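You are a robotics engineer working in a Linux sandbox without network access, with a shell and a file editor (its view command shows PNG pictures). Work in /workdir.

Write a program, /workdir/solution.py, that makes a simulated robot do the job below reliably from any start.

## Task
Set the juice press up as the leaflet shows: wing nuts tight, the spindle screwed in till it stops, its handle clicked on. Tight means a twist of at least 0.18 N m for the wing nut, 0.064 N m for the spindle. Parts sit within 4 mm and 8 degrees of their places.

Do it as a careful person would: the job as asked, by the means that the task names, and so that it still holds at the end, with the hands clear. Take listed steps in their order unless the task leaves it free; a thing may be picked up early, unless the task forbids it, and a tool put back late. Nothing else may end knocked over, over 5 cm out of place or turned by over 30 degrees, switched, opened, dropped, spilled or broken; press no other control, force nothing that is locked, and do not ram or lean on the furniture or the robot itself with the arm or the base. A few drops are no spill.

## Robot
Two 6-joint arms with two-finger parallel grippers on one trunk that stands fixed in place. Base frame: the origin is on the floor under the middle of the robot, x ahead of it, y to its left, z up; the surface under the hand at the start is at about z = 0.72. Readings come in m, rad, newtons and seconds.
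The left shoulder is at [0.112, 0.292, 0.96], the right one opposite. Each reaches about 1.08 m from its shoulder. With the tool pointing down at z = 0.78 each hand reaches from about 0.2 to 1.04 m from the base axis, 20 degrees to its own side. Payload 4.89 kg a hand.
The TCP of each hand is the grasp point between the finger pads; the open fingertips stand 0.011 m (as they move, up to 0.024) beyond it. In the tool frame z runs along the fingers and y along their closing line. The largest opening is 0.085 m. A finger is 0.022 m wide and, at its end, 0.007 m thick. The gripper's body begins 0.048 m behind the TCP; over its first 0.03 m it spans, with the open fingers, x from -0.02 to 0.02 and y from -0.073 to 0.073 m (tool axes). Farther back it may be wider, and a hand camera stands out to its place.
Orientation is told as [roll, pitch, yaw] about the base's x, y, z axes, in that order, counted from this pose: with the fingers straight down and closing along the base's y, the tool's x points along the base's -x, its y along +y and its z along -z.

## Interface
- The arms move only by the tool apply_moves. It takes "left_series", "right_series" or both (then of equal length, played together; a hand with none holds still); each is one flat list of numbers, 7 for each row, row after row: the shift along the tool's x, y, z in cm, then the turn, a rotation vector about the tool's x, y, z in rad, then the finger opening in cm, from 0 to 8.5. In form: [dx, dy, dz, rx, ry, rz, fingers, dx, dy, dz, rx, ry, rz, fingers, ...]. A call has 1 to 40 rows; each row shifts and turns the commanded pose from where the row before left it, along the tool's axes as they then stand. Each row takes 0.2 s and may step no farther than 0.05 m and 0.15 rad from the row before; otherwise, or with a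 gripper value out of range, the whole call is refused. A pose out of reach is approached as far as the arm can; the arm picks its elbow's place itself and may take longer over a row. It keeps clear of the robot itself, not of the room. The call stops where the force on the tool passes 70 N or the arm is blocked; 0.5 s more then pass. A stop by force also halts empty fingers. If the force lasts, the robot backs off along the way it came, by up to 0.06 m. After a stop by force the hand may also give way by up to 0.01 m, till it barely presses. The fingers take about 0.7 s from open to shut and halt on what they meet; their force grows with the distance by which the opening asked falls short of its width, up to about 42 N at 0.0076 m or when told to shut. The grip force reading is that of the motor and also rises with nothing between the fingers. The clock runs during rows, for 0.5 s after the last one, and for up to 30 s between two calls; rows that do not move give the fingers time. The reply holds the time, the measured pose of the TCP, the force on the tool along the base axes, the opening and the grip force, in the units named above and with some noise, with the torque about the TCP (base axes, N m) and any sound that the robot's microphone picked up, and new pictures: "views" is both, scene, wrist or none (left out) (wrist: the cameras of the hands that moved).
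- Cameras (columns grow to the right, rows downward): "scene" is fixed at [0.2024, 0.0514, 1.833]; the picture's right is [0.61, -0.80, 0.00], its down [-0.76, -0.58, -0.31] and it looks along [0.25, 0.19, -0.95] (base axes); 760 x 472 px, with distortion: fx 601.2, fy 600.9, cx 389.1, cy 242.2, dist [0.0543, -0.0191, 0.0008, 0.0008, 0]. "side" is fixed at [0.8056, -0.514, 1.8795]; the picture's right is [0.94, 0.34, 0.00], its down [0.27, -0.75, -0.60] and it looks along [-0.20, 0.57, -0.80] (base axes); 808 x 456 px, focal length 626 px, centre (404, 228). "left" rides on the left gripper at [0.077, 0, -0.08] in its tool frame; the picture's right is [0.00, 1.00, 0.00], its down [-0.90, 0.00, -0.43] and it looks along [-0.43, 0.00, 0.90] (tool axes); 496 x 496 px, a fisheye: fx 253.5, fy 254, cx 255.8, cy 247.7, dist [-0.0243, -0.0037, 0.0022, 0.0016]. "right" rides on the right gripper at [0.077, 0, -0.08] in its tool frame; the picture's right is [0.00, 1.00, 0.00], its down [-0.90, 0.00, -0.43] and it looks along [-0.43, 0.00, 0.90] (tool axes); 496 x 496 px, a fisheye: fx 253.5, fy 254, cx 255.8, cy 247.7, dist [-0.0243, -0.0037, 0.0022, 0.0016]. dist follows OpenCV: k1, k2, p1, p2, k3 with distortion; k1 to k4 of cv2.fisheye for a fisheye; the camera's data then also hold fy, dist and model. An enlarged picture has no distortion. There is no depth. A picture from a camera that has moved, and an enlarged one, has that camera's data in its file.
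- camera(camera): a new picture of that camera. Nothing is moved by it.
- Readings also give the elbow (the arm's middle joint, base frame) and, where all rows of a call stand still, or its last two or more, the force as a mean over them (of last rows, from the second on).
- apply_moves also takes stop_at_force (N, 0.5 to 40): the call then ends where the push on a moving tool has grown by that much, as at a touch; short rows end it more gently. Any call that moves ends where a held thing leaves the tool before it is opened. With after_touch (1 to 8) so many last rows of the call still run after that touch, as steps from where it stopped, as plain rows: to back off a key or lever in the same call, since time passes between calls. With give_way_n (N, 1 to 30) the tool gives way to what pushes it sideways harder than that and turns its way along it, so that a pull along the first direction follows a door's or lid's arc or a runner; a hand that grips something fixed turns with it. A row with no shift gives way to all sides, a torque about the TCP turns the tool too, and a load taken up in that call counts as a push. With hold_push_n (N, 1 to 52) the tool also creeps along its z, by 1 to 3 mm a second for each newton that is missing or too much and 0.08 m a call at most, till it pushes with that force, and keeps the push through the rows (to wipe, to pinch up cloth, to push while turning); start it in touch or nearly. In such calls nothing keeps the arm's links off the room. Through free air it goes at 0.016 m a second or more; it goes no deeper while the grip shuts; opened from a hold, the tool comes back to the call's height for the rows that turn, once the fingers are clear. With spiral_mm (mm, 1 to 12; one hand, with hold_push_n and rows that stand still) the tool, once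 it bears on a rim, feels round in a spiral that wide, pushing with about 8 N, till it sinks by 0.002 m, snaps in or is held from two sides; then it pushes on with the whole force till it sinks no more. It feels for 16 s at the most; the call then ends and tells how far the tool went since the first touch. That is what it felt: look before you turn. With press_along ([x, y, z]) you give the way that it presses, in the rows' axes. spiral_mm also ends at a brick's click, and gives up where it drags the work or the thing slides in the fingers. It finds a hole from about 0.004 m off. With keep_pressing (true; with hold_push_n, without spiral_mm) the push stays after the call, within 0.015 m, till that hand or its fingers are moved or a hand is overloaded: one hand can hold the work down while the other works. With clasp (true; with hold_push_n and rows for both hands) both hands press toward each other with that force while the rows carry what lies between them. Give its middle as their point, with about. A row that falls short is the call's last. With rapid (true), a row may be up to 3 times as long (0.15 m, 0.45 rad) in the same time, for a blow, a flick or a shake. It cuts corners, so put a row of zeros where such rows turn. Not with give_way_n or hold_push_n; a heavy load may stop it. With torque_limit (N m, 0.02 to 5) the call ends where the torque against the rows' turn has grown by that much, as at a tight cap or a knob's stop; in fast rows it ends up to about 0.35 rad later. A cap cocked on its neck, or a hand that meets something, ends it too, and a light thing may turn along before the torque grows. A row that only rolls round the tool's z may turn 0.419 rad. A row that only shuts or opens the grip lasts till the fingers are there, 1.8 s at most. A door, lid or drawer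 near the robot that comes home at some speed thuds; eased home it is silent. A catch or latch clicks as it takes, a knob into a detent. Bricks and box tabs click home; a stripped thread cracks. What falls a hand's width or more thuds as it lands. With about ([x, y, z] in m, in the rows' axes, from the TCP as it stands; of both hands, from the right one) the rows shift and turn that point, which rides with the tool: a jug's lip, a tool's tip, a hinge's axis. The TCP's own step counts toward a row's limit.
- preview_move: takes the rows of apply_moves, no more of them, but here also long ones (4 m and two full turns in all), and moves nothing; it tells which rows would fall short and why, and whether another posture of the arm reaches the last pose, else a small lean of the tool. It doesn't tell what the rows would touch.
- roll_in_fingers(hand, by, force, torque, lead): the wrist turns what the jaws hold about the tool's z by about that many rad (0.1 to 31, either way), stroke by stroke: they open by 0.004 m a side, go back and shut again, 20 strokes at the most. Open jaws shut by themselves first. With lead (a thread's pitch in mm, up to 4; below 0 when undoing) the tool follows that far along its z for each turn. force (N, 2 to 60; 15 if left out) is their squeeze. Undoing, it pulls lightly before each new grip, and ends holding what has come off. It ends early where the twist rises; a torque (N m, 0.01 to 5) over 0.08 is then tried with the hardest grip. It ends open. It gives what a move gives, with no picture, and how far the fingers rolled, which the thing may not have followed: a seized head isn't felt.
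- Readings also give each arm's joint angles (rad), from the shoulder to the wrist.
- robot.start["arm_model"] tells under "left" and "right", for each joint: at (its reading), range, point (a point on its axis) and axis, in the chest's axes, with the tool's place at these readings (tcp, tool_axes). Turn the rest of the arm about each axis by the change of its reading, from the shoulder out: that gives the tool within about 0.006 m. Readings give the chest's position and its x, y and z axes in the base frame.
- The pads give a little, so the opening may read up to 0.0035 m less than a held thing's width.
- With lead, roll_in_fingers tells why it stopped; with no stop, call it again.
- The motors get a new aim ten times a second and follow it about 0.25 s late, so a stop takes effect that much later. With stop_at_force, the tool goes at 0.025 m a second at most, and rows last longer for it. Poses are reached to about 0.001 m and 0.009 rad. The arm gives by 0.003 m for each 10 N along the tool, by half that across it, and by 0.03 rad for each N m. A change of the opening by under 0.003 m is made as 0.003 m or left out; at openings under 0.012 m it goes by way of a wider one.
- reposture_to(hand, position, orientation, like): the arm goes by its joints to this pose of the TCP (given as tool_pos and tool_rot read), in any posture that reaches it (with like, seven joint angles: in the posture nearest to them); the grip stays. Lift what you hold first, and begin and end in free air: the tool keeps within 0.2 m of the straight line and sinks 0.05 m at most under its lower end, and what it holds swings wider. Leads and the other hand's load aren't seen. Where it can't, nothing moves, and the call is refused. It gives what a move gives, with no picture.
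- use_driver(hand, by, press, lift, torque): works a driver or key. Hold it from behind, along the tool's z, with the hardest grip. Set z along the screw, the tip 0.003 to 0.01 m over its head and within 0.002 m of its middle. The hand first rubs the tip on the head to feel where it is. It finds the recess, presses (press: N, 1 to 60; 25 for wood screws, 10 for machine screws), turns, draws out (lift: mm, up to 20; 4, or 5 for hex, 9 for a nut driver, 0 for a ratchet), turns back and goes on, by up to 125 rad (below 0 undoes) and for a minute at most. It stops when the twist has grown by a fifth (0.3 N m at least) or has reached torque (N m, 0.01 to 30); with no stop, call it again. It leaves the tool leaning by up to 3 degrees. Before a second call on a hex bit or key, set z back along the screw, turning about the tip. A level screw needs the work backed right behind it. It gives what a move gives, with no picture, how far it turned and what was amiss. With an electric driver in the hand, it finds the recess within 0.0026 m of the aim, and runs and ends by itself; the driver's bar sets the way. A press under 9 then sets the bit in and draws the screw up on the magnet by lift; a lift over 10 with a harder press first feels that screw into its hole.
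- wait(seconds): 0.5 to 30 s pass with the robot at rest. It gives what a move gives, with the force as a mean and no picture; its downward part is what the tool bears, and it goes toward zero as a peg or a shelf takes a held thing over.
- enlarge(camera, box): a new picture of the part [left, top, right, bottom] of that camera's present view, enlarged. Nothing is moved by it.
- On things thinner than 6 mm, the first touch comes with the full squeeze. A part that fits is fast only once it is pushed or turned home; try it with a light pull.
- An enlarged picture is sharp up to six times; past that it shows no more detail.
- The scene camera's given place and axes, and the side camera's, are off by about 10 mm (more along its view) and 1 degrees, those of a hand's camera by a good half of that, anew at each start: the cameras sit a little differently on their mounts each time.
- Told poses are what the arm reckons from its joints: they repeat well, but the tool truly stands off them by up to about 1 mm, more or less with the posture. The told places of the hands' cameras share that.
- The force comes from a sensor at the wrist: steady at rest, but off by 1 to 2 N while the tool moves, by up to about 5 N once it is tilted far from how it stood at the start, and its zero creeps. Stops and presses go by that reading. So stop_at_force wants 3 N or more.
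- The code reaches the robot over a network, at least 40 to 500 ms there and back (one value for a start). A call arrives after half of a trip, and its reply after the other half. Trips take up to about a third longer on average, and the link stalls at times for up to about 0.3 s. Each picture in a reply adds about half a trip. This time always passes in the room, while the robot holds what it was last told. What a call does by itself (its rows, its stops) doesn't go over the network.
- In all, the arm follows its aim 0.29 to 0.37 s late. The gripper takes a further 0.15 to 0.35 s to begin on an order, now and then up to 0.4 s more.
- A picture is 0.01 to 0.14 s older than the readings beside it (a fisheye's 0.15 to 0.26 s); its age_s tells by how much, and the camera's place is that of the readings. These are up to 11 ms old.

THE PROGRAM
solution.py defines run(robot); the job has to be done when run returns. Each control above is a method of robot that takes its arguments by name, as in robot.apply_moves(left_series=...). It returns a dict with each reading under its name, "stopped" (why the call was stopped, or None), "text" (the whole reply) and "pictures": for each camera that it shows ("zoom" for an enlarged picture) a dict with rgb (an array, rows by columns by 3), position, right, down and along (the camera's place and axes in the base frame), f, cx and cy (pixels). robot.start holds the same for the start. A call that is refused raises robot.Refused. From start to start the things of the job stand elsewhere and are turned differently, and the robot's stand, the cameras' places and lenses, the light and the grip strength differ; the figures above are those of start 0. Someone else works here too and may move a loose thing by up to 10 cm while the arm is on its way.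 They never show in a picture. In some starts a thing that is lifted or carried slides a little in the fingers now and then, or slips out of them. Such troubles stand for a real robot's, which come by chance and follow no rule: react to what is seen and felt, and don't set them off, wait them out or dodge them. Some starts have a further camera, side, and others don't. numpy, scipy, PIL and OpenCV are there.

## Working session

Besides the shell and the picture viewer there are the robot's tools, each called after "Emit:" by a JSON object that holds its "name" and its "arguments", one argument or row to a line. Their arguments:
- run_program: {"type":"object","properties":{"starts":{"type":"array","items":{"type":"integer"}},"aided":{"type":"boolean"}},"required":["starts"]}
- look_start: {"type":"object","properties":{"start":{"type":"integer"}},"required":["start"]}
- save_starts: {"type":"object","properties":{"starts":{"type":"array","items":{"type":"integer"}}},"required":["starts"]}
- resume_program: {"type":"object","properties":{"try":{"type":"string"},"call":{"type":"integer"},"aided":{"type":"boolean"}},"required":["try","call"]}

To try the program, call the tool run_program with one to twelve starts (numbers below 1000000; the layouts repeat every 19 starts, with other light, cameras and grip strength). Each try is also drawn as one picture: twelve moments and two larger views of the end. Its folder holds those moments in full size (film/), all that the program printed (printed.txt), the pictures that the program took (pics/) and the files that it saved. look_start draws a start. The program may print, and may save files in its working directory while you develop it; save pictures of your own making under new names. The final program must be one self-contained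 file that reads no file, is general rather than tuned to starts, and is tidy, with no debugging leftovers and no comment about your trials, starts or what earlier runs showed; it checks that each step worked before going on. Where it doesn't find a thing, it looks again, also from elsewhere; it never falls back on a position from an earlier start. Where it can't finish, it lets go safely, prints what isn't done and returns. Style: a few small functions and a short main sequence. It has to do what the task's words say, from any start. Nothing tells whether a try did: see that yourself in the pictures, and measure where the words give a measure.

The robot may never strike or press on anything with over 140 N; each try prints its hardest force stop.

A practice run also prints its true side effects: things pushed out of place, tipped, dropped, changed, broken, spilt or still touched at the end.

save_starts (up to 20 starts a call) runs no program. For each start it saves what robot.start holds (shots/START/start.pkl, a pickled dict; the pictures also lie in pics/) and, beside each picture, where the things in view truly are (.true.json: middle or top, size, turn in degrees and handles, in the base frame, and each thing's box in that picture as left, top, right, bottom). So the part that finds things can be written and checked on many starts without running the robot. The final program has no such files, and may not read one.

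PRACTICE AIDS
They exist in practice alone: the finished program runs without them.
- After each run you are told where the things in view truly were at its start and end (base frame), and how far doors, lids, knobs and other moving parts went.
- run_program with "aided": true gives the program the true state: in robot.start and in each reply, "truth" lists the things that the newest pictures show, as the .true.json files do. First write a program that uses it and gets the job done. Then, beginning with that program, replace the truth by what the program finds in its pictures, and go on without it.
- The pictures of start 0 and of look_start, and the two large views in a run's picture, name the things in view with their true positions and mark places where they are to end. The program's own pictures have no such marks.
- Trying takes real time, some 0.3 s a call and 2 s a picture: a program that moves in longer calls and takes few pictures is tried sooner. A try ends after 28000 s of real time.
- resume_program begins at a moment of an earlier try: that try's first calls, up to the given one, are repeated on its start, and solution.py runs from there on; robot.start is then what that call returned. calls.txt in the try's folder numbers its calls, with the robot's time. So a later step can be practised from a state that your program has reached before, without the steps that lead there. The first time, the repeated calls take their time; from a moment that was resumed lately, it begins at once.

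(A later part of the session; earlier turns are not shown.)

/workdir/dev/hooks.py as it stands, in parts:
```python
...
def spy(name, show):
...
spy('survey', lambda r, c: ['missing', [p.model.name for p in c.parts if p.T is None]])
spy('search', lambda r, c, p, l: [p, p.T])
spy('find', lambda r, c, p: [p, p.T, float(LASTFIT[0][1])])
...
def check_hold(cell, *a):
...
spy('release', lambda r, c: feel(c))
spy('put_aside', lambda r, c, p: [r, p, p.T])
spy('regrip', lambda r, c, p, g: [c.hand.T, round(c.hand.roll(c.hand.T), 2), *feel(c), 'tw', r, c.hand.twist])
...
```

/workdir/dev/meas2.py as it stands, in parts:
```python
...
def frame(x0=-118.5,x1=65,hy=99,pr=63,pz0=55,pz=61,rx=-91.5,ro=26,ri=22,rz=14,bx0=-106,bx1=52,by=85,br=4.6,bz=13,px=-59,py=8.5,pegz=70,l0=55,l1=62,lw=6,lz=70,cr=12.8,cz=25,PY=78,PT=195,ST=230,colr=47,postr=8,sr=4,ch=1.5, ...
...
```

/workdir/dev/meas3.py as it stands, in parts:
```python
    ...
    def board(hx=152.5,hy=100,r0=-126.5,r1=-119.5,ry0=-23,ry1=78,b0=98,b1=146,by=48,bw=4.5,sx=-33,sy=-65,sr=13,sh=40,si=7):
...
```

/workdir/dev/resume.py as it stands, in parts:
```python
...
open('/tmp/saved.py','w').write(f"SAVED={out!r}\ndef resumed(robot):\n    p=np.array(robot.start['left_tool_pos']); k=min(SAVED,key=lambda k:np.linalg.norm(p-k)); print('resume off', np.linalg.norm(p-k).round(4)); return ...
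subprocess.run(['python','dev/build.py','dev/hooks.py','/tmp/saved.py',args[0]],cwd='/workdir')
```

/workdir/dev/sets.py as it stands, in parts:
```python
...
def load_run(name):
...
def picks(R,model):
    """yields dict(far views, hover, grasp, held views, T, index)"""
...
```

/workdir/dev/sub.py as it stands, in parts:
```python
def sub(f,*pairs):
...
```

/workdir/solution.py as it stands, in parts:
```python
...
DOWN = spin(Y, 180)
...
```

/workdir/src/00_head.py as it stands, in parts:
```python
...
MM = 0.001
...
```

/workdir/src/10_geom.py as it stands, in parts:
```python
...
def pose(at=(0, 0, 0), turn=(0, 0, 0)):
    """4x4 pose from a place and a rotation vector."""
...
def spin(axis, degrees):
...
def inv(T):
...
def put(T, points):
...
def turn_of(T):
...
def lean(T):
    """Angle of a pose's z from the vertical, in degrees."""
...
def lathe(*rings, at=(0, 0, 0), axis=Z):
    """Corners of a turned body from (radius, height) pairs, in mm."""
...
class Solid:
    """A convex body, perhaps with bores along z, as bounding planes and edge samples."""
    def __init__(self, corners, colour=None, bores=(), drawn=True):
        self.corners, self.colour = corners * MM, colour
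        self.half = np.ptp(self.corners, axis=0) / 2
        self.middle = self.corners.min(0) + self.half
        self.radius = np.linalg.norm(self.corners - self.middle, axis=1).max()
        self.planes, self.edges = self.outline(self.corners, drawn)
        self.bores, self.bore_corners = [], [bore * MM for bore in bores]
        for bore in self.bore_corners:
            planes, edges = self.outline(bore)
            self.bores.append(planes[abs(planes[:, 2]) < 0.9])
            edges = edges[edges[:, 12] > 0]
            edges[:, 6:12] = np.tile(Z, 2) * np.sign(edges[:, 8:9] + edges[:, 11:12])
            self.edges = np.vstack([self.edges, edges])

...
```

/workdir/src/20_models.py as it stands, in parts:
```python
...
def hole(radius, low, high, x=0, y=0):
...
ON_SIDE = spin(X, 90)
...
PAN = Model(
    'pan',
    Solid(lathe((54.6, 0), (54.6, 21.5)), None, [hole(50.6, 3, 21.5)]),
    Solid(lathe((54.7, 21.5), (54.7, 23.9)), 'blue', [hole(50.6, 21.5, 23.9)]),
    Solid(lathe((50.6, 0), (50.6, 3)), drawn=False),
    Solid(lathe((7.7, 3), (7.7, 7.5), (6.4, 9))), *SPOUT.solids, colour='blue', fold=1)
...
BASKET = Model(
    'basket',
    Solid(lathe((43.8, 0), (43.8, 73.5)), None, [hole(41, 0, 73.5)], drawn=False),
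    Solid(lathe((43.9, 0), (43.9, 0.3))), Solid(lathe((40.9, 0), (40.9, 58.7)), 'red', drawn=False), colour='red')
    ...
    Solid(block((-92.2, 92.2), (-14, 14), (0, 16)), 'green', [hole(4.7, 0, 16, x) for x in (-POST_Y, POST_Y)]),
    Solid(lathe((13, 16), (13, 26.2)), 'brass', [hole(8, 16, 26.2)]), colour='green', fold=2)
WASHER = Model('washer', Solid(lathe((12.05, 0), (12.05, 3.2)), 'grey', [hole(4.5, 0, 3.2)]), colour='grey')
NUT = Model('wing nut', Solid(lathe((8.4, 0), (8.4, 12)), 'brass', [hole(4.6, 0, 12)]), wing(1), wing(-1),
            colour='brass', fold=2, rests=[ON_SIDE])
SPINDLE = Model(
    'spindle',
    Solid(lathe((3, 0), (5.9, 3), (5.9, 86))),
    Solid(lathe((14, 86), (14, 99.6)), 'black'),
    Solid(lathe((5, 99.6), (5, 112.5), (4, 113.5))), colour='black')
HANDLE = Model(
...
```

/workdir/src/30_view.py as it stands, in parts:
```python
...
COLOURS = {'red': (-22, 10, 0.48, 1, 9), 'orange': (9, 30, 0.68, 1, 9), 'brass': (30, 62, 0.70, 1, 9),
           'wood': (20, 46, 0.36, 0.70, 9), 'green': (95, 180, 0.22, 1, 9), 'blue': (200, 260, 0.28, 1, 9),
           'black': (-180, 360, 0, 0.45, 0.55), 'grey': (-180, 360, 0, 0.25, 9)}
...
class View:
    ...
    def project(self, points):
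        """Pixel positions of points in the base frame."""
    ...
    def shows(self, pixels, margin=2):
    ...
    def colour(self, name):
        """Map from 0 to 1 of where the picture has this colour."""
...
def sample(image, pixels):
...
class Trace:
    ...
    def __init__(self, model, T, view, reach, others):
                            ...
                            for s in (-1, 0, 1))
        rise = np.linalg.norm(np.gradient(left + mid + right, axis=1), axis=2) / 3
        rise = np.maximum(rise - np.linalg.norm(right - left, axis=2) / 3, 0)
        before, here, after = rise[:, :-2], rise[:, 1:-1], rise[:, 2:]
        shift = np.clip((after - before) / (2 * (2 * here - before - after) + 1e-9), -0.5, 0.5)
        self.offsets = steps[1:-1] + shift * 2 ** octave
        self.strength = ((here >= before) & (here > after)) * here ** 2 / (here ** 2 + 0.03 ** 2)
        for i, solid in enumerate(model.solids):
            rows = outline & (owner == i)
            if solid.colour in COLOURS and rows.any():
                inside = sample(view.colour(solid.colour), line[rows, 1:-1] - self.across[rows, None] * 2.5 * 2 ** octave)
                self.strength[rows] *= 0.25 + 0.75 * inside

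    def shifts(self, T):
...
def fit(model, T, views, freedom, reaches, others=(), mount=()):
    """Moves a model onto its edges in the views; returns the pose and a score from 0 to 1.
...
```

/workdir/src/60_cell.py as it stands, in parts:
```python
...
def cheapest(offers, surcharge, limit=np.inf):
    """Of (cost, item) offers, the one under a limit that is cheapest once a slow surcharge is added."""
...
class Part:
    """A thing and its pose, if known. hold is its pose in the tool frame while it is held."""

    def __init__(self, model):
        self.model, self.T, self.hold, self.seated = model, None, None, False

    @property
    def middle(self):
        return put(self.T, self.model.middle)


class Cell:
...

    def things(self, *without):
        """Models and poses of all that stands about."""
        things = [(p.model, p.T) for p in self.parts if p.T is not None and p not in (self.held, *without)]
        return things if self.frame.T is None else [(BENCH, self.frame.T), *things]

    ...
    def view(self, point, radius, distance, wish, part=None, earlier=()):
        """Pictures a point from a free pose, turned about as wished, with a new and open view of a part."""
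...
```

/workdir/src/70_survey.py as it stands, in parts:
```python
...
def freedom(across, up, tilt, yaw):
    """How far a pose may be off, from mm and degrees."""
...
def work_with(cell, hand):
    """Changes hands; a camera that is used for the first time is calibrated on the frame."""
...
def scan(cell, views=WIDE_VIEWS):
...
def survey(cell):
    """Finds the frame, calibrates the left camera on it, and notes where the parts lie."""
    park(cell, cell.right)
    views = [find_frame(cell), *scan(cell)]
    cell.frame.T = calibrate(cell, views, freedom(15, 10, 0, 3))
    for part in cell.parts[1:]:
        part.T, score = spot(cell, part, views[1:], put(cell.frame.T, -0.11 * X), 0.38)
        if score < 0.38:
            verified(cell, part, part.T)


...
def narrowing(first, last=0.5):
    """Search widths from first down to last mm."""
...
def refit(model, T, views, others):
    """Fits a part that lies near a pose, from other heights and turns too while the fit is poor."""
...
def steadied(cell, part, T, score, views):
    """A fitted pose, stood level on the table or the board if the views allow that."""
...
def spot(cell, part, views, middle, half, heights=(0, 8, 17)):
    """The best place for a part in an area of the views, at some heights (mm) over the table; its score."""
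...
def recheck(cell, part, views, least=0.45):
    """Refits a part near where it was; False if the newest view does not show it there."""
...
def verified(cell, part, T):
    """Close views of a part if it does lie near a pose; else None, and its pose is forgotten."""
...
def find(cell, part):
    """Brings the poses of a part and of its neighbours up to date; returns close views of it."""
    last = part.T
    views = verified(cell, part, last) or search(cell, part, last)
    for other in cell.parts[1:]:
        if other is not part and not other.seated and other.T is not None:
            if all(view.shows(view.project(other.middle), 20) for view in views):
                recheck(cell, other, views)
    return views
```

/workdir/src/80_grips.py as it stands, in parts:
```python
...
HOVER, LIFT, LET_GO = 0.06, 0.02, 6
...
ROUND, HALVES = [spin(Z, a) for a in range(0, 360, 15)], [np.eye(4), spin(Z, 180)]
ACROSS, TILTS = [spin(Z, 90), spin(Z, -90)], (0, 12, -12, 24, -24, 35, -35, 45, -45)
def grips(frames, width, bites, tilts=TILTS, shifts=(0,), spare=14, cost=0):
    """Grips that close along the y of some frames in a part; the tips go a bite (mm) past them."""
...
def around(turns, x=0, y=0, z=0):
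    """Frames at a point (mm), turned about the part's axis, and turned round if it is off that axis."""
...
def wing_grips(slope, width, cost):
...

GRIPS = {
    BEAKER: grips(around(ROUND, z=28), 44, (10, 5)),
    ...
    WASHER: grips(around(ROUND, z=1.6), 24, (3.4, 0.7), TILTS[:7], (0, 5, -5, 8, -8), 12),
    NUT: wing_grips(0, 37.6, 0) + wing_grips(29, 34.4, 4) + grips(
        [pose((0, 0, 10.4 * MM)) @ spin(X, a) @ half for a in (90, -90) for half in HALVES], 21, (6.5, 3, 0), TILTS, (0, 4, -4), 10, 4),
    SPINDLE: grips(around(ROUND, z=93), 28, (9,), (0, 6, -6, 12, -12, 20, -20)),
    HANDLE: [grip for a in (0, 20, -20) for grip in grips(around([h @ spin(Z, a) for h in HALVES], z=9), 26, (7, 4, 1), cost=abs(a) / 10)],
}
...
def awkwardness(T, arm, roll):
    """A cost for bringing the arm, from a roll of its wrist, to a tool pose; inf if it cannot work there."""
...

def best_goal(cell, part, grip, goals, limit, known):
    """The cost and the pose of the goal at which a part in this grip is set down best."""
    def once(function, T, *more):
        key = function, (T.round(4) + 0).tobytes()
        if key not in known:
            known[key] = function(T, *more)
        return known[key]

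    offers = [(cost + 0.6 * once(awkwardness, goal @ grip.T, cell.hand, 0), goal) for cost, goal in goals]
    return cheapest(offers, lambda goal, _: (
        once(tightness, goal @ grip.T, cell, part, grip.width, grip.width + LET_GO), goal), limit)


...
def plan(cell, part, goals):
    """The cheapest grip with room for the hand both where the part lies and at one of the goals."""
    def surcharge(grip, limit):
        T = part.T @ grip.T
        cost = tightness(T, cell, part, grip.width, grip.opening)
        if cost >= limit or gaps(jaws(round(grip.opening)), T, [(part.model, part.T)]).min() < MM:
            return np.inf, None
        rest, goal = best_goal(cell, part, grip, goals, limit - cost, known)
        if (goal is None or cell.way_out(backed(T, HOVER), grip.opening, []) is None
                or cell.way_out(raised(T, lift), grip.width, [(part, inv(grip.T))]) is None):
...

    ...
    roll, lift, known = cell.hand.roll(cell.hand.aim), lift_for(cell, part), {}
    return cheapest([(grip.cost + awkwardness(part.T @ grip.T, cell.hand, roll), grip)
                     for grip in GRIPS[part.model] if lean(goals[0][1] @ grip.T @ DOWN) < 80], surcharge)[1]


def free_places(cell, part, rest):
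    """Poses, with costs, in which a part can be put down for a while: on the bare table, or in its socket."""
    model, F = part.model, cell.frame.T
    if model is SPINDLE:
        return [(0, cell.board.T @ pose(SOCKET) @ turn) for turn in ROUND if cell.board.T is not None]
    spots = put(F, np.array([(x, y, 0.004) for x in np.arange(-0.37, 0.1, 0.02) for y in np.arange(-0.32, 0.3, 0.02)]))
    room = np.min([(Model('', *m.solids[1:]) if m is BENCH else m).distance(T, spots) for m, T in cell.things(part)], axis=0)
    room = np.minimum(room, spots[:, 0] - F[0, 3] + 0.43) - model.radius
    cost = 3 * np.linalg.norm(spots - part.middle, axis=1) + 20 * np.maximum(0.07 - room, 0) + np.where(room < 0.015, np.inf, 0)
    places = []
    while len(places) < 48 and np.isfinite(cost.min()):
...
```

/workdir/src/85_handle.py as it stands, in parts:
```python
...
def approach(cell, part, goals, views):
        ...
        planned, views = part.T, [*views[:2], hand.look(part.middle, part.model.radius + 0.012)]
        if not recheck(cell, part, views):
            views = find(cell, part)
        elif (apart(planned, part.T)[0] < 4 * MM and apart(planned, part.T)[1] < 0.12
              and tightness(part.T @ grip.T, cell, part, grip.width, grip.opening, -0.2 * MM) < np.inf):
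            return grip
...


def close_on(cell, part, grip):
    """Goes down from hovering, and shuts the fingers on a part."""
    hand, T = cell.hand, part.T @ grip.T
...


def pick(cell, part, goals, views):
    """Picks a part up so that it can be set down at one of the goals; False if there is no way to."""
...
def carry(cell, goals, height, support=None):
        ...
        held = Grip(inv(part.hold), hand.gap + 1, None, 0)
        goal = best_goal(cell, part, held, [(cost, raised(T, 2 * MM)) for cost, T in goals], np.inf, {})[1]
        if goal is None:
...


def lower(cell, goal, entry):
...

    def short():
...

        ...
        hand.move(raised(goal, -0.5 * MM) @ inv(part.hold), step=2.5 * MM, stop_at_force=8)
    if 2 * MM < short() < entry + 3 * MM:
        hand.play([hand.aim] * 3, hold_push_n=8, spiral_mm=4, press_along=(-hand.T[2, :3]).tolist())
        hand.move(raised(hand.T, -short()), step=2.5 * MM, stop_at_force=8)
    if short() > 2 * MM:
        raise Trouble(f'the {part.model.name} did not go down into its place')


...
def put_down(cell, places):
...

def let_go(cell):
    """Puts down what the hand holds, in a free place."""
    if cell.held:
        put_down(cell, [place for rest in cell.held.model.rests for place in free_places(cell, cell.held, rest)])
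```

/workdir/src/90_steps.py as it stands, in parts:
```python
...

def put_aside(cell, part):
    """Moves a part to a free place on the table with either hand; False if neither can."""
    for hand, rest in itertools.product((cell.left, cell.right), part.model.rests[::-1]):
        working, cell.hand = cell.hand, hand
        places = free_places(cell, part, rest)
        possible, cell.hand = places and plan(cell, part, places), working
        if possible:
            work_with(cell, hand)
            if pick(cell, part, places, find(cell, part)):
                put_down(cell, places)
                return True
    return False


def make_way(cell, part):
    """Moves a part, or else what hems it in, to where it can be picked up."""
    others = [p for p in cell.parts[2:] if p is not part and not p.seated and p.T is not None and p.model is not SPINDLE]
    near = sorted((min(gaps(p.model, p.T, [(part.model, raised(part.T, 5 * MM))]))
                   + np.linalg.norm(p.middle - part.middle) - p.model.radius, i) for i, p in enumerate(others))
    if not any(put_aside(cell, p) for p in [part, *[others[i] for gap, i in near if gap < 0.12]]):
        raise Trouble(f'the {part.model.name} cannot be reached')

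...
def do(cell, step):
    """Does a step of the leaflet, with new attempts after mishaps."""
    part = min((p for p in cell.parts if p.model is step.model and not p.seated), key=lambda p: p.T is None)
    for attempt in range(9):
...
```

View /workdir/pics/m.png

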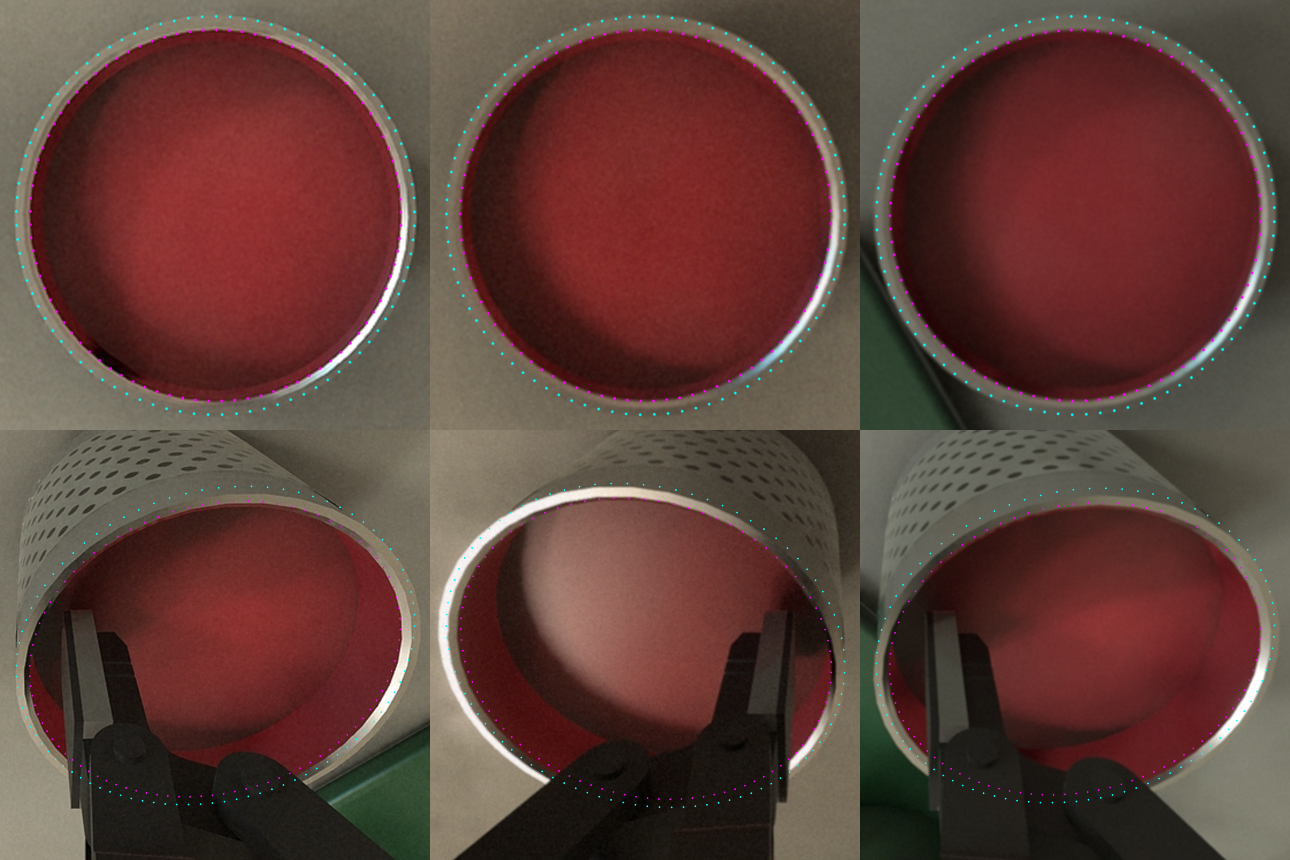

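```bash
cd /workdir; cat > /tmp/e.py <<'E'
exec(open('/workdir/dev/sub.py').read())
sub('src/10_geom.py', "self.corners, self.colour = corners * MM, colour", "self.corners, self.colour, self.drawn = corners * MM, colour, drawn")
sub('src/20_models.py', "Solid(lathe((43.8, 0), (43.8, 73.5)), None, [hole(41, 0, 73.5)], drawn=False),", "Solid(lathe((43.8, 0), (43.8, 73.5)), 'red', [hole(41, 0, 73.5)], drawn=False),",
 "(4, 113.5))), colour='black')", "(4, 113.5))), colour='black', rests=[spin(X, 84.4)])",
 "colour='green', fold=2)", "colour='green', fold=2, rests=[ON_SIDE])")
sub('src/30_view.py', '''            rows = outline & (owner == i)
            if solid.colour in COLOURS and rows.any():
                inside = sample(view.colour(solid.colour), line[rows, 1:-1] - self.across[rows, None] * 2.5 * 2 ** octave)
                self.strength[rows] *= 0.25 + 0.75 * inside
''', '''            rows = (outline | (not solid.drawn)) & (owner == i)
            if solid.colour in COLOURS and rows.any():
                aside = self.across[rows, None] * 2.5 * 2 ** octave
                inner, outer = (sample(view.colour(solid.colour), line[rows, 1:-1] + s * aside) for s in (-1, 1))
                self.strength[rows] *= 0.25 + 0.75 * (inner if solid.drawn else abs(inner - outer))
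''')
sub('src/60_cell.py', '''"""A thing and its pose, if known. hold is its pose in the tool frame while it is held."""''',
 '''"""A thing and its pose, if known; its pose in the tool frame while it is held; the grips tried on it."""''',
 "self.model, self.T, self.hold, self.seated = model, None, None, False", "self.model, self.T, self.hold, self.tried, self.seated = model, None, None, [], False")
sub('src/70_survey.py', '''    for part in cell.parts[1:]:
        part.T, score = spot(cell, part, views[1:], put(cell.frame.T, -0.11 * X), 0.38)
        if score < 0.38:
            verified(cell, part, part.T)
''', '''    take_stock(cell, views[1:], cell.parts[1:])


def take_stock(cell, views, parts):
    """Notes where parts lie on the table; what the wide views leave in doubt is looked at closely."""
    for part in parts:
        part.T, score = spot(cell, part, views, put(cell.frame.T, -0.11 * X), 0.38)
        if score < 0.38:
            verified(cell, part, part.T)
''', '''    for other in cell.parts[1:]:
        if other is not part and not other.seated and other.T is not None:
            if all(view.shows(view.project(other.middle), 20) for view in views):
                recheck(cell, other, views)
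''', '''    for other in cell.loose(part):
        if other.T is not None and all(view.shows(view.project(other.middle), 20) for view in views):
            recheck(cell, other, views)
''')
sub('src/60_cell.py', '''    def things(self, *without):''', '''    def loose(self, *without):
        """The parts that are still to be fitted."""
        return [part for part in self.parts[2:] if not part.seated and part not in without]

    def things(self, *without):''')
sub('src/80_grips.py', '''    NUT: wing_grips(0, 37.6, 0) + wing_grips(29, 34.4, 4) + grips(
        [pose((0, 0, 10.4 * MM)) @ spin(X, a) @ half for a in (90, -90) for half in HALVES], 21, (6.5, 3, 0), TILTS, (0, 4, -4), 10, 4),
    SPINDLE: grips(around(ROUND, z=93), 28, (9,), (0, 6, -6, 12, -12, 20, -20)),
''', '''    NUT: wing_grips(0, 37.6, 0) + wing_grips(29, 34.4, 4) + end_grips(21, (6.5, 4.5)) + end_grips(12, (-3, -4.5)),
    SPINDLE: grips(around(ROUND, z=93), 28, (9, 5), (*TILTS, 6, -6, 55, -55, 70, -70, 90, -90)),
''', '''GRIPS = {''', '''def end_grips(length, bites):
    frames = [pose((0, 0, length / 2 * MM)) @ spin(X, a) @ half for a in (90, -90) for half in HALVES]
    return grips(frames, length, bites, TILTS, (0, 4, -4), 10, 4)


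GRIPS = {''',
'''def best_goal(cell, part, grip, goals, limit, known):''', '''def best_goal(cell, part, grip, goals, limit, known, least=0.6 * MM):''',
'''grip.width, grip.width + LET_GO), goal), limit)''', '''grip.width, grip.width + LET_GO, least), goal), limit)''',
'''    return cheapest([(grip.cost + awkwardness(part.T @ grip.T, cell.hand, roll), grip)
                     for grip in GRIPS[part.model] if lean(goals[0][1] @ grip.T @ DOWN) < 80], surcharge)[1]
''', '''    return cheapest([(grip.cost + awkwardness(part.T @ grip.T, cell.hand, roll)
                      + sum(np.sum(grip.T[:3, :3] * T[:3, :3]) > 2.8 for T in part.tried), grip)
                     for grip in GRIPS[part.model] if lean(goals[0][1] @ grip.T @ DOWN) < 80], surcharge)[1]


def could_pick(cell, hand, part, T, goals):
    """Whether a hand could take a part from a pose to one of the goals."""
    actual, (cell.hand, part.T) = (cell.hand, part.T), (hand, T)
    grip = goals and plan(cell, part, goals)
    cell.hand, part.T = actual
    return bool(grip)
''', '''    if model is SPINDLE:
''', '''    if model is SPINDLE and lean(rest) == 0:
''', '''    cost = 3 * np.linalg.norm(spots - part.middle, axis=1) + 20 * np.maximum(0.07 - room, 0) + np.where(room < 0.015, np.inf, 0)
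''', '''    cost = (2 * np.linalg.norm(spots - part.middle, axis=1) + 5 * np.maximum(spots[:, 0] - F[0, 3] + 0.2, 0)
            + 20 * np.maximum(0.08 - room, 0) + np.where(room < 0.015, np.inf, 0))
''')
sub('src/85_handle.py', '''        if not recheck(cell, part, views):
            views = find(cell, part)
''', '''        if not recheck(cell, part, views):
            part.tried.append(grip.T)
            views = find(cell, part)
''', '''    close_on(cell, part, grip)
    start''', '''    part.tried.append(grip.T)
    close_on(cell, part, grip)
    start''', "for cost, T in goals], np.inf, {})[1]", "for cost, T in goals], np.inf, {}, -1.5 * MM)[1]",
"    if 2 * MM < short() < entry + 3 * MM:", "    if np.clip(entry / 2, 2 * MM, 3 * MM) < short() < entry + 3 * MM:", "    if short() > 2 * MM:", "    if short() > 3.5 * MM:")
sub('src/90_steps.py', '''def put_aside(cell, part):
    """Moves a part to a free place on the table with either hand; False if neither can."""
    for hand, rest in itertools.product((cell.left, cell.right), part.model.rests[::-1]):
        working, cell.hand = cell.hand, hand
        places = free_places(cell, part, rest)
        possible, cell.hand = places and plan(cell, part, places), working
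        if possible:
            work_with(cell, hand)
            if pick(cell, part, places, find(cell, part)):
                put_down(cell, places)
                return True
    return False


def make_way(cell, part):
    """Moves a part, or else what hems it in, to where it can be picked up."""
    others = [p for p in cell.parts[2:] if p is not part and not p.seated and p.T is not None and p.model is not SPINDLE]
''', '''def put_aside(cell, part, goals=()):
    """Moves a part with either hand to a free place, from which it can go on to its goals; False if neither can."""
    for rest in sorted(part.model.rests, key=lambda rest: abs(lean(rest) - lean(part.T))):
        places = free_places(cell, part, rest)
        for hand in (cell.left, cell.right):
            if could_pick(cell, hand, part, part.T, places):
                places = [(cost, T) for cost, T in places if not goals or could_pick(cell, cell.left, part, T, goals)]
                work_with(cell, hand)
                if places and pick(cell, part, places, find(cell, part)):
                    put_down(cell, places)
                    return True
    return False


def make_way(cell, part, goals):
    """Moves a part, or else what hems it in, so that it can be taken to its goals."""
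    others = [p for p in cell.loose(part) if p.T is not None and (p.model is not SPINDLE or lean(p.T) > 45)]
''', '''    if not any(put_aside(cell, p) for p in [part, *[others[i] for gap, i in near if gap < 0.12]]):''',
'''    if not (put_aside(cell, part, goals) or any(put_aside(cell, others[i]) for gap, i in near if gap < 0.12)):''',
"        make_way(cell, part)\n", "        make_way(cell, part, goals)\n",
"part = min((p for p in cell.parts if p.model is step.model and not p.seated), key", "part = min((p for p in cell.loose() if p.model is step.model), key",
'''                let_go(cell)
            return fit_on''', '''                let_go(cell)
            if attempt in (4, 7) and not cell.held:
                take_stock(cell, scan(cell), [cell.board, *cell.loose(part)])
            return fit_on''')
sub('dev/hooks.py', "spy('put_aside', lambda r, c, p:", "spy('put_aside', lambda r, c, p, *a:", "spy('search',", "spy('take_stock', lambda r, c, *a: [c.board.T])\nspy('search',")
E
python /tmp/e.py; export OMP_NUM_THREADS=1 OPENBLAS_NUM_THREADS=1; cat > /tmp/a.py <<'E'
exec(open('/workdir/dev/sets.py').read())
import sys
RS=[load_run(f'019_start{n}') for n in (21,22,23,24,25,27,29,30)]
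for M in (BASKET,PAN):
  for R in RS:
    for d in list(picks(R,M))[:2]:
        cell=R.cell(d['c'],True); p=cell.held
        T,s0=refit(M,p.T,[*d['far'],d['hover']],d['others']); T=steadied(cell,p,T,s0,[*d['far'],d['hover']])[0]
        sg=fit(M,T,[d['grasp']],freedom(.7,.5,1,2),narrowing(1.2,.7),d['others'])[1]
        h0=p.hold=inv(d['grasp'].tool)@T; out=[]
        for v in d['held']:
            cell.left.look=lambda *a: v; cell.left.T=v.tool; cell.left.gap=4
            try: check_hold(cell,0,0)
            except Trouble: break
            sc=fit(M,p.T,[v],np.zeros(6),[.5*MM],d['others'])[1]
            out.append(f"{((put(p.hold,M.middle)-put(h0,M.middle))*1e3).round(1)} {np.degrees(h0[:3,:3]@turn_of(inv(h0)@p.hold)).round(1)} {sc:.2f}")
        print(M.name,R.d[-2:],f'{s0:.2f} {sg:.2f}',*out)
E
python /tmp/a.py
```

```text
basket 21 0.67 0.64 [-0.7 -1.3 -0.2] [-0.  -0.1  0.1] 0.62
basket 21 0.63 0.68 [-0.8 -1.5  0.2] [ 0.5 -0.1  0.1] 0.68 [-0.8 -1.6  0.3] [ 1.  0. -0.] 0.82
basket 22 0.70 0.74 [-0.1  1.4 -0.1] [-0.6 -0.1  0.1] 0.66 [-0.   1.7 -0.1] [-0.6 -0.3  0.3] 0.80
basket 23 0.67 0.64 [-0.5 -1.7 -0. ] [ 0.2  0.4 -0. ] 0.61 [-0.3 -2.   0. ] [0.9 0.7 0.1] 0.78
basket 24 0.55 0.58 [0.2 3.5 0.4] [-0.5 -0.3  0.7] 0.59 [0.3 3.7 0.5] [-0.7 -0.1  0.7] 0.75
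basket 25 0.78 0.91 [-2.1  0.7 -1.4] [0.5 0.2 0.2] 0.84 [-1.9  0.9 -1.7] [0.7 0.5 0.2] 0.81
basket 27 0.64 0.69 [-0.3 -1.7  0.2] [ 0.1 -0.4 -0.1] 0.63 [-0.2 -1.9  0.3] [ 0.4 -0.3 -0.2] 0.79
basket 29 0.67 0.64 [ 0.6  1.9 -0.2] [-0.5  0.4  0.1] 0.59 [ 0.7  2.3 -0.2] [-0.9  0.5  0.1] 0.76
basket 29 0.64 0.58 [-2.   2.   5.2] [-2.2 -1.3  0.5] 0.62 [ 0.2 -2.3  1. ] [ 1.2 -0.2 -0.3] 0.77
basket 30 0.64 0.59 [ 0.7 -1.8  0.1] [ 0. -0. -0.] 0.62 [ 0.9 -2.1  0.1] [ 0.3  0.1 -0.1] 0.74
pan 21 0.60 0.73 [-2.3  0.5  0.3] [-0.5 -0.3 -1.1] 0.68 [-2.3  0.5  0.5] [-0.6 -0.3 -1.1] 0.72
pan 22 0.59 0.74 [-0.1 -0.5  0.2] [-0.3 -0.3  0.2] 0.67 [ 0.  -0.4 -0. ] [-0.5 -0.7  0.1] 0.60
pan 23 0.57 0.71 [-1.5  0.3 -0.7] [-1.3  0.1 -0.3] 0.61 [-1.3  0.2 -0.9] [-1.2 -0.1  0.3] 0.61
pan 24 0.66 0.75 [-3.   0.  -0.8] [-0.4 -0.6  2.7] 0.67
pan 24 0.54 0.76 [-1.6  0.8  0. ] [ 0.3 -0.4  2.3] 0.70
pan 25 0.56 0.67 [-2.5  0.   0.1] [-0.7 -0.5 -1.6] 0.63 [-2.3  0.1  0.1] [-1.1 -0.5 -1.7] 0.67
pan 27 0.59 0.74 [-0.5 -0.7 -0.3] [ 1.3 -0.3 -0.5] 0.66 [-0.3 -0.7 -0.5] [ 1.2 -0.4 -0.8] 0.69
pan 29 0.59 0.75 [-0.8  0.  -0. ] [0.2 0.  0.4] 0.69 [-0.5 -0.2  0.2] [ 0.7 -2.6  0.3] 0.65
pan 30 0.55 0.74 [-1.8  0.4  0.4] [-0.8 -0.5 -1.6] 0.65 [-1.7  0.4  0.5] [-1.  -0.4 -1.7] 0.62
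```

```bash
cd /workdir && ls src dev && wc -l src/* && cat dev/build.py && cat dev/hooks.py dev/full.py
```

```text
dev:
ba0.py
base.py
best_019.py
build.py
cal.pkl
close0.pkl
close1.pkl
close10.pkl
close11.pkl
close12.pkl
close13.pkl
close2.pkl
close3.pkl
close4.pkl
close5.pkl
close6.pkl
close8.pkl
closeups.py
dims.py
evalclose.py
evalfind.py
evalplan.py
exp1.py
exp10.py
exp2.py
exp3.py
exp4.py
exp5.py
exp6.py
exp7.py
exp8.py
exp9.py
found0.pkl
found1.pkl
found10.pkl
found11.pkl
found12.pkl
found13.pkl
found2.pkl
found3.pkl
found4.pkl
found5.pkl
found6.pkl
found8.pkl
full.py
hooks.py
lens9.pkl
meas0.py
meas1.py
meas2.py
meas3.py
mont.py
n.sh
pads.py
recal.py
replay.py
resume.py
room.py
room2.py
sets.py
sub.py
sum.sh
tri.py
view.py
why.py

src:
00_head.py
10_geom.py
20_models.py
30_view.py
40_find.py
50_hand.py
60_cell.py
70_survey.py
80_grips.py
85_handle.py
87_fasten.py
90_steps.py
   24 src/00_head.py
  171 src/10_geom.py
  119 src/20_models.py
  163 src/30_view.py
   90 src/40_find.py
  142 src/50_hand.py
  128 src/60_cell.py
  206 src/70_survey.py
  141 src/80_grips.py
  150 src/85_handle.py
   97 src/87_fasten.py
  129 src/90_steps.py
 1560 total
import sys, glob
src=''.join(open(f).read() for f in sorted(glob.glob('/workdir/src/*.py'))).rstrip('\n')+'\n'
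for f in sys.argv[1:]: src+='\n\n'+open(f).read()
compile(src,'solution.py','exec'); open('/workdir/solution.py','w').write(src); print(src.count('\n'),'lines')
# ======== dev hooks
import pickle, time, traceback
TRUTH = {}; NOTES = open('notes.txt', 'w'); CALLS = [0]; CLOCK = [0]; DEPTH = [0]; CELL = []
def fmt(x):
    if isinstance(x, np.ndarray) and x.shape == (4, 4):
        L = inv(CELL[0].frame.T) @ x if CELL and CELL[0].frame.T is not None else x
        return f"<{L[0,3]*1e3:.1f},{L[1,3]*1e3:.1f},{L[2,3]*1e3:.1f} l{lean(L):.1f} y{np.degrees(np.arctan2(L[1,0],L[0,0])):.0f}>"
    if isinstance(x, Part): return x.model.name
    if isinstance(x, Grip): return f'Grip(w{x.width} c{x.cost:.1f} tilt{lean(x.T@DOWN):.0f})'
    return np.round(x, 3).tolist() if isinstance(x, (np.ndarray, float)) else x
def say(*a):
    print(f'[{CALLS[0]} {CLOCK[0]:.0f}s]' + ' ' * DEPTH[0], *[fmt(x) for x in a], file=NOTES, flush=True)
class Logged:
    def __init__(s, robot):
        s._r = robot; s.start = robot.start; s.Refused = robot.Refused
        s.keep('start', {}, robot.start)
    def keep(s, name, k, r):
        CLOCK[0] = r.get('time_s', CLOCK[0])
        for t in r.get('truth') or []: TRUTH[(t['name'], tuple(np.round(t.get('middle', t.get('centre', (0, 0, 0)))[:2], 2)))] = t
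        d = dict(r); d['pictures'] = {c: dict(p, rgb=cv2.imencode('.png', p['rgb'], [cv2.IMWRITE_PNG_COMPRESSION, 1])[1]) for c, p in (r.get('pictures') or {}).items()}
        with open('log.pkl', 'ab') as f: pickle.dump((CALLS[0], name, k, d), f)
        h = 'right' if 'right_series' in k else 'left'
        sound = [l for l in r.get('text', '').splitlines() if 'sound' in l.lower() or 'heard' in l.lower()]
        if name not in ('start', 'camera', 'enlarge') and (r.get('stopped') or sound or 'hold_push_n' in k or name != 'apply_moves'):
            say('  !', name, {a: b for a, b in k.items() if 'series' not in a and a != 'press_along'}, r.get('stopped'), sound, 'F', r[h + '_force'], 'M', r[h + '_ft_torque'])
    def __getattr__(s, name):
        def call(**k):
            r = getattr(s._r, name)(**k); CALLS[0] += 1; s.keep(name, k, r); return r
        return call
def record(tag, **k):
    with open('rec.pkl', 'ab') as f: pickle.dump((CALLS[0], tag, k), f)
def state(cell):
    return dict(parts=[(p.T, p.hold, p.seated) for p in cell.parts], held=cell.parts.index(cell.held) if cell.held else None, hand=cell.hand.name,
                hands={h.name: (h.lens.error, h.lens.table, None, h.opening, {k: v for k, v in h.picture.items() if k != 'rgb'}) for h in (cell.left, cell.right)})
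_look = Hand.look
def look(self, point, radius):
    v = _look(self, point, radius); v.call = CALLS[0]
    record('look', T=self.T, gap=self.gap, point=point, radius=radius, side=self.name, state=state(CELL[0])); return v
Hand.look = look
LASTFIT = [None]
_fit = fit
def fit(*a, **k):
    LASTFIT[0] = _fit(*a, **k); return LASTFIT[0]
def spy(name, show):
    f = globals()[name]
    def g(*a, **k):
        DEPTH[0] += 1; t0 = time.process_time()
        try: r = f(*a, **k)
        except Trouble as e:
            if not getattr(e, 'told', 0): say(name, 'TROUBLE', e); e.told = 1
            raise
        finally: DEPTH[0] -= 1
        dt = time.process_time() - t0
        if name not in ('fit_on', 'let_go'): say(name, *show(r, *a), *([f'cpu {dt:.0f}s'] if dt > 8 else []))
        record(name, state=state(CELL[0]))
        return r
    globals()[name] = g
def feel(c): return ['gap', round(c.hand.gap, 1), 'F', np.round(c.hand.reply[c.hand.name + '_force'], 1).tolist()]
spy('calibrate', lambda r, c, *a: [c.hand.name, r[:3, 3], float(LASTFIT[0][1]), c.hand.lens.error[:3, 3] * 1e3])
spy('survey', lambda r, c: ['missing', [p.model.name for p in c.parts if p.T is None]])
spy('take_stock', lambda r, c, *a: [c.board.T])
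spy('search', lambda r, c, p, l: [p, p.T])
spy('find', lambda r, c, p: [p, p.T, float(LASTFIT[0][1])])
spy('approach', lambda r, c, p, *a: [r, p.T, float(LASTFIT[0][1]), 'lean', round(lean(c.hand.T @ DOWN))])
spy('close_on', lambda r, c, p, g: [*feel(c), 'off', ((c.hand.T - p.T @ g.T)[:3, 3] * 1e3).round(1)])
_check = check_hold
def check_hold(cell, *a):
    p = cell.held; h0 = p.hold; v = _check(cell, *a); d = inv(h0) @ p.hold
    say('hold', p.T, 'moved', ((put(p.hold, p.model.middle) - put(h0, p.model.middle)) * 1e3).round(1), np.degrees(h0[:3, :3] @ turn_of(d)).round(1), float(LASTFIT[0][1]), *feel(cell)); return v
spy('carry', lambda r, c, *a: [r, float(LASTFIT[0][1]), 'lean', round(lean(c.hand.T @ DOWN))])
spy('lower', lambda r, c, *a: [c.hand.T @ c.held.hold, *feel(c)])
spy('release', lambda r, c: feel(c))
spy('put_aside', lambda r, c, p, *a: [r, p, p.T])
spy('regrip', lambda r, c, p, g: [c.hand.T, round(c.hand.roll(c.hand.T), 2), *feel(c), 'tw', r, c.hand.twist])
spy('tighten', lambda r, h, t: [r, t, h.twist, round(h.roll(h.T), 2)])
spy('follow', lambda r, c, p: [p.T, float(LASTFIT[0][1])])
spy('confirm', lambda r, c, p, *a: [p, p.T, float(LASTFIT[0][1])])
spy('do', lambda r, c, st: ['DONE', st.model.name])
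spy('fit_on', lambda r, *a: [])
spy('let_go', lambda r, *a: [])
spy('click_on', lambda r, c, *a: [])
spy('withstands_pull', lambda r, c, *a: [r])
STEPS[-1] = STEPS[-1]._replace(fasten=click_on)
def begin(robot, saved=None):
    robot = Logged(robot)
    if saved:
        st = pickle.loads(bytes.fromhex(saved)); robot.start = dict(robot.start)
        robot.start['pictures'] = {n: dict(h[4], rgb=np.full((496, 496, 3), 128, np.uint8)) for n, h in st['hands'].items()}
    cell = Cell(robot); CELL.append(cell)
    if saved:
        for p, s in zip(cell.parts, st['parts']): p.T, p.hold, p.seated = s
        for h in (cell.left, cell.right): h.lens.error, h.lens.table, _, h.opening, _ = st['hands'][h.name]
        cell.held = None if st['held'] is None else cell.parts[st['held']]; cell.hand = getattr(cell, st['hand'])
    return cell
_run, _Cell = run, Cell
def run(robot):
    global Cell
    cell = begin(robot); Cell = lambda r: cell
    try: _run(cell.hand.robot)
    except Exception:
        say(traceback.format_exc()); print('CRASH')
    say('end cpu', time.process_time())
```

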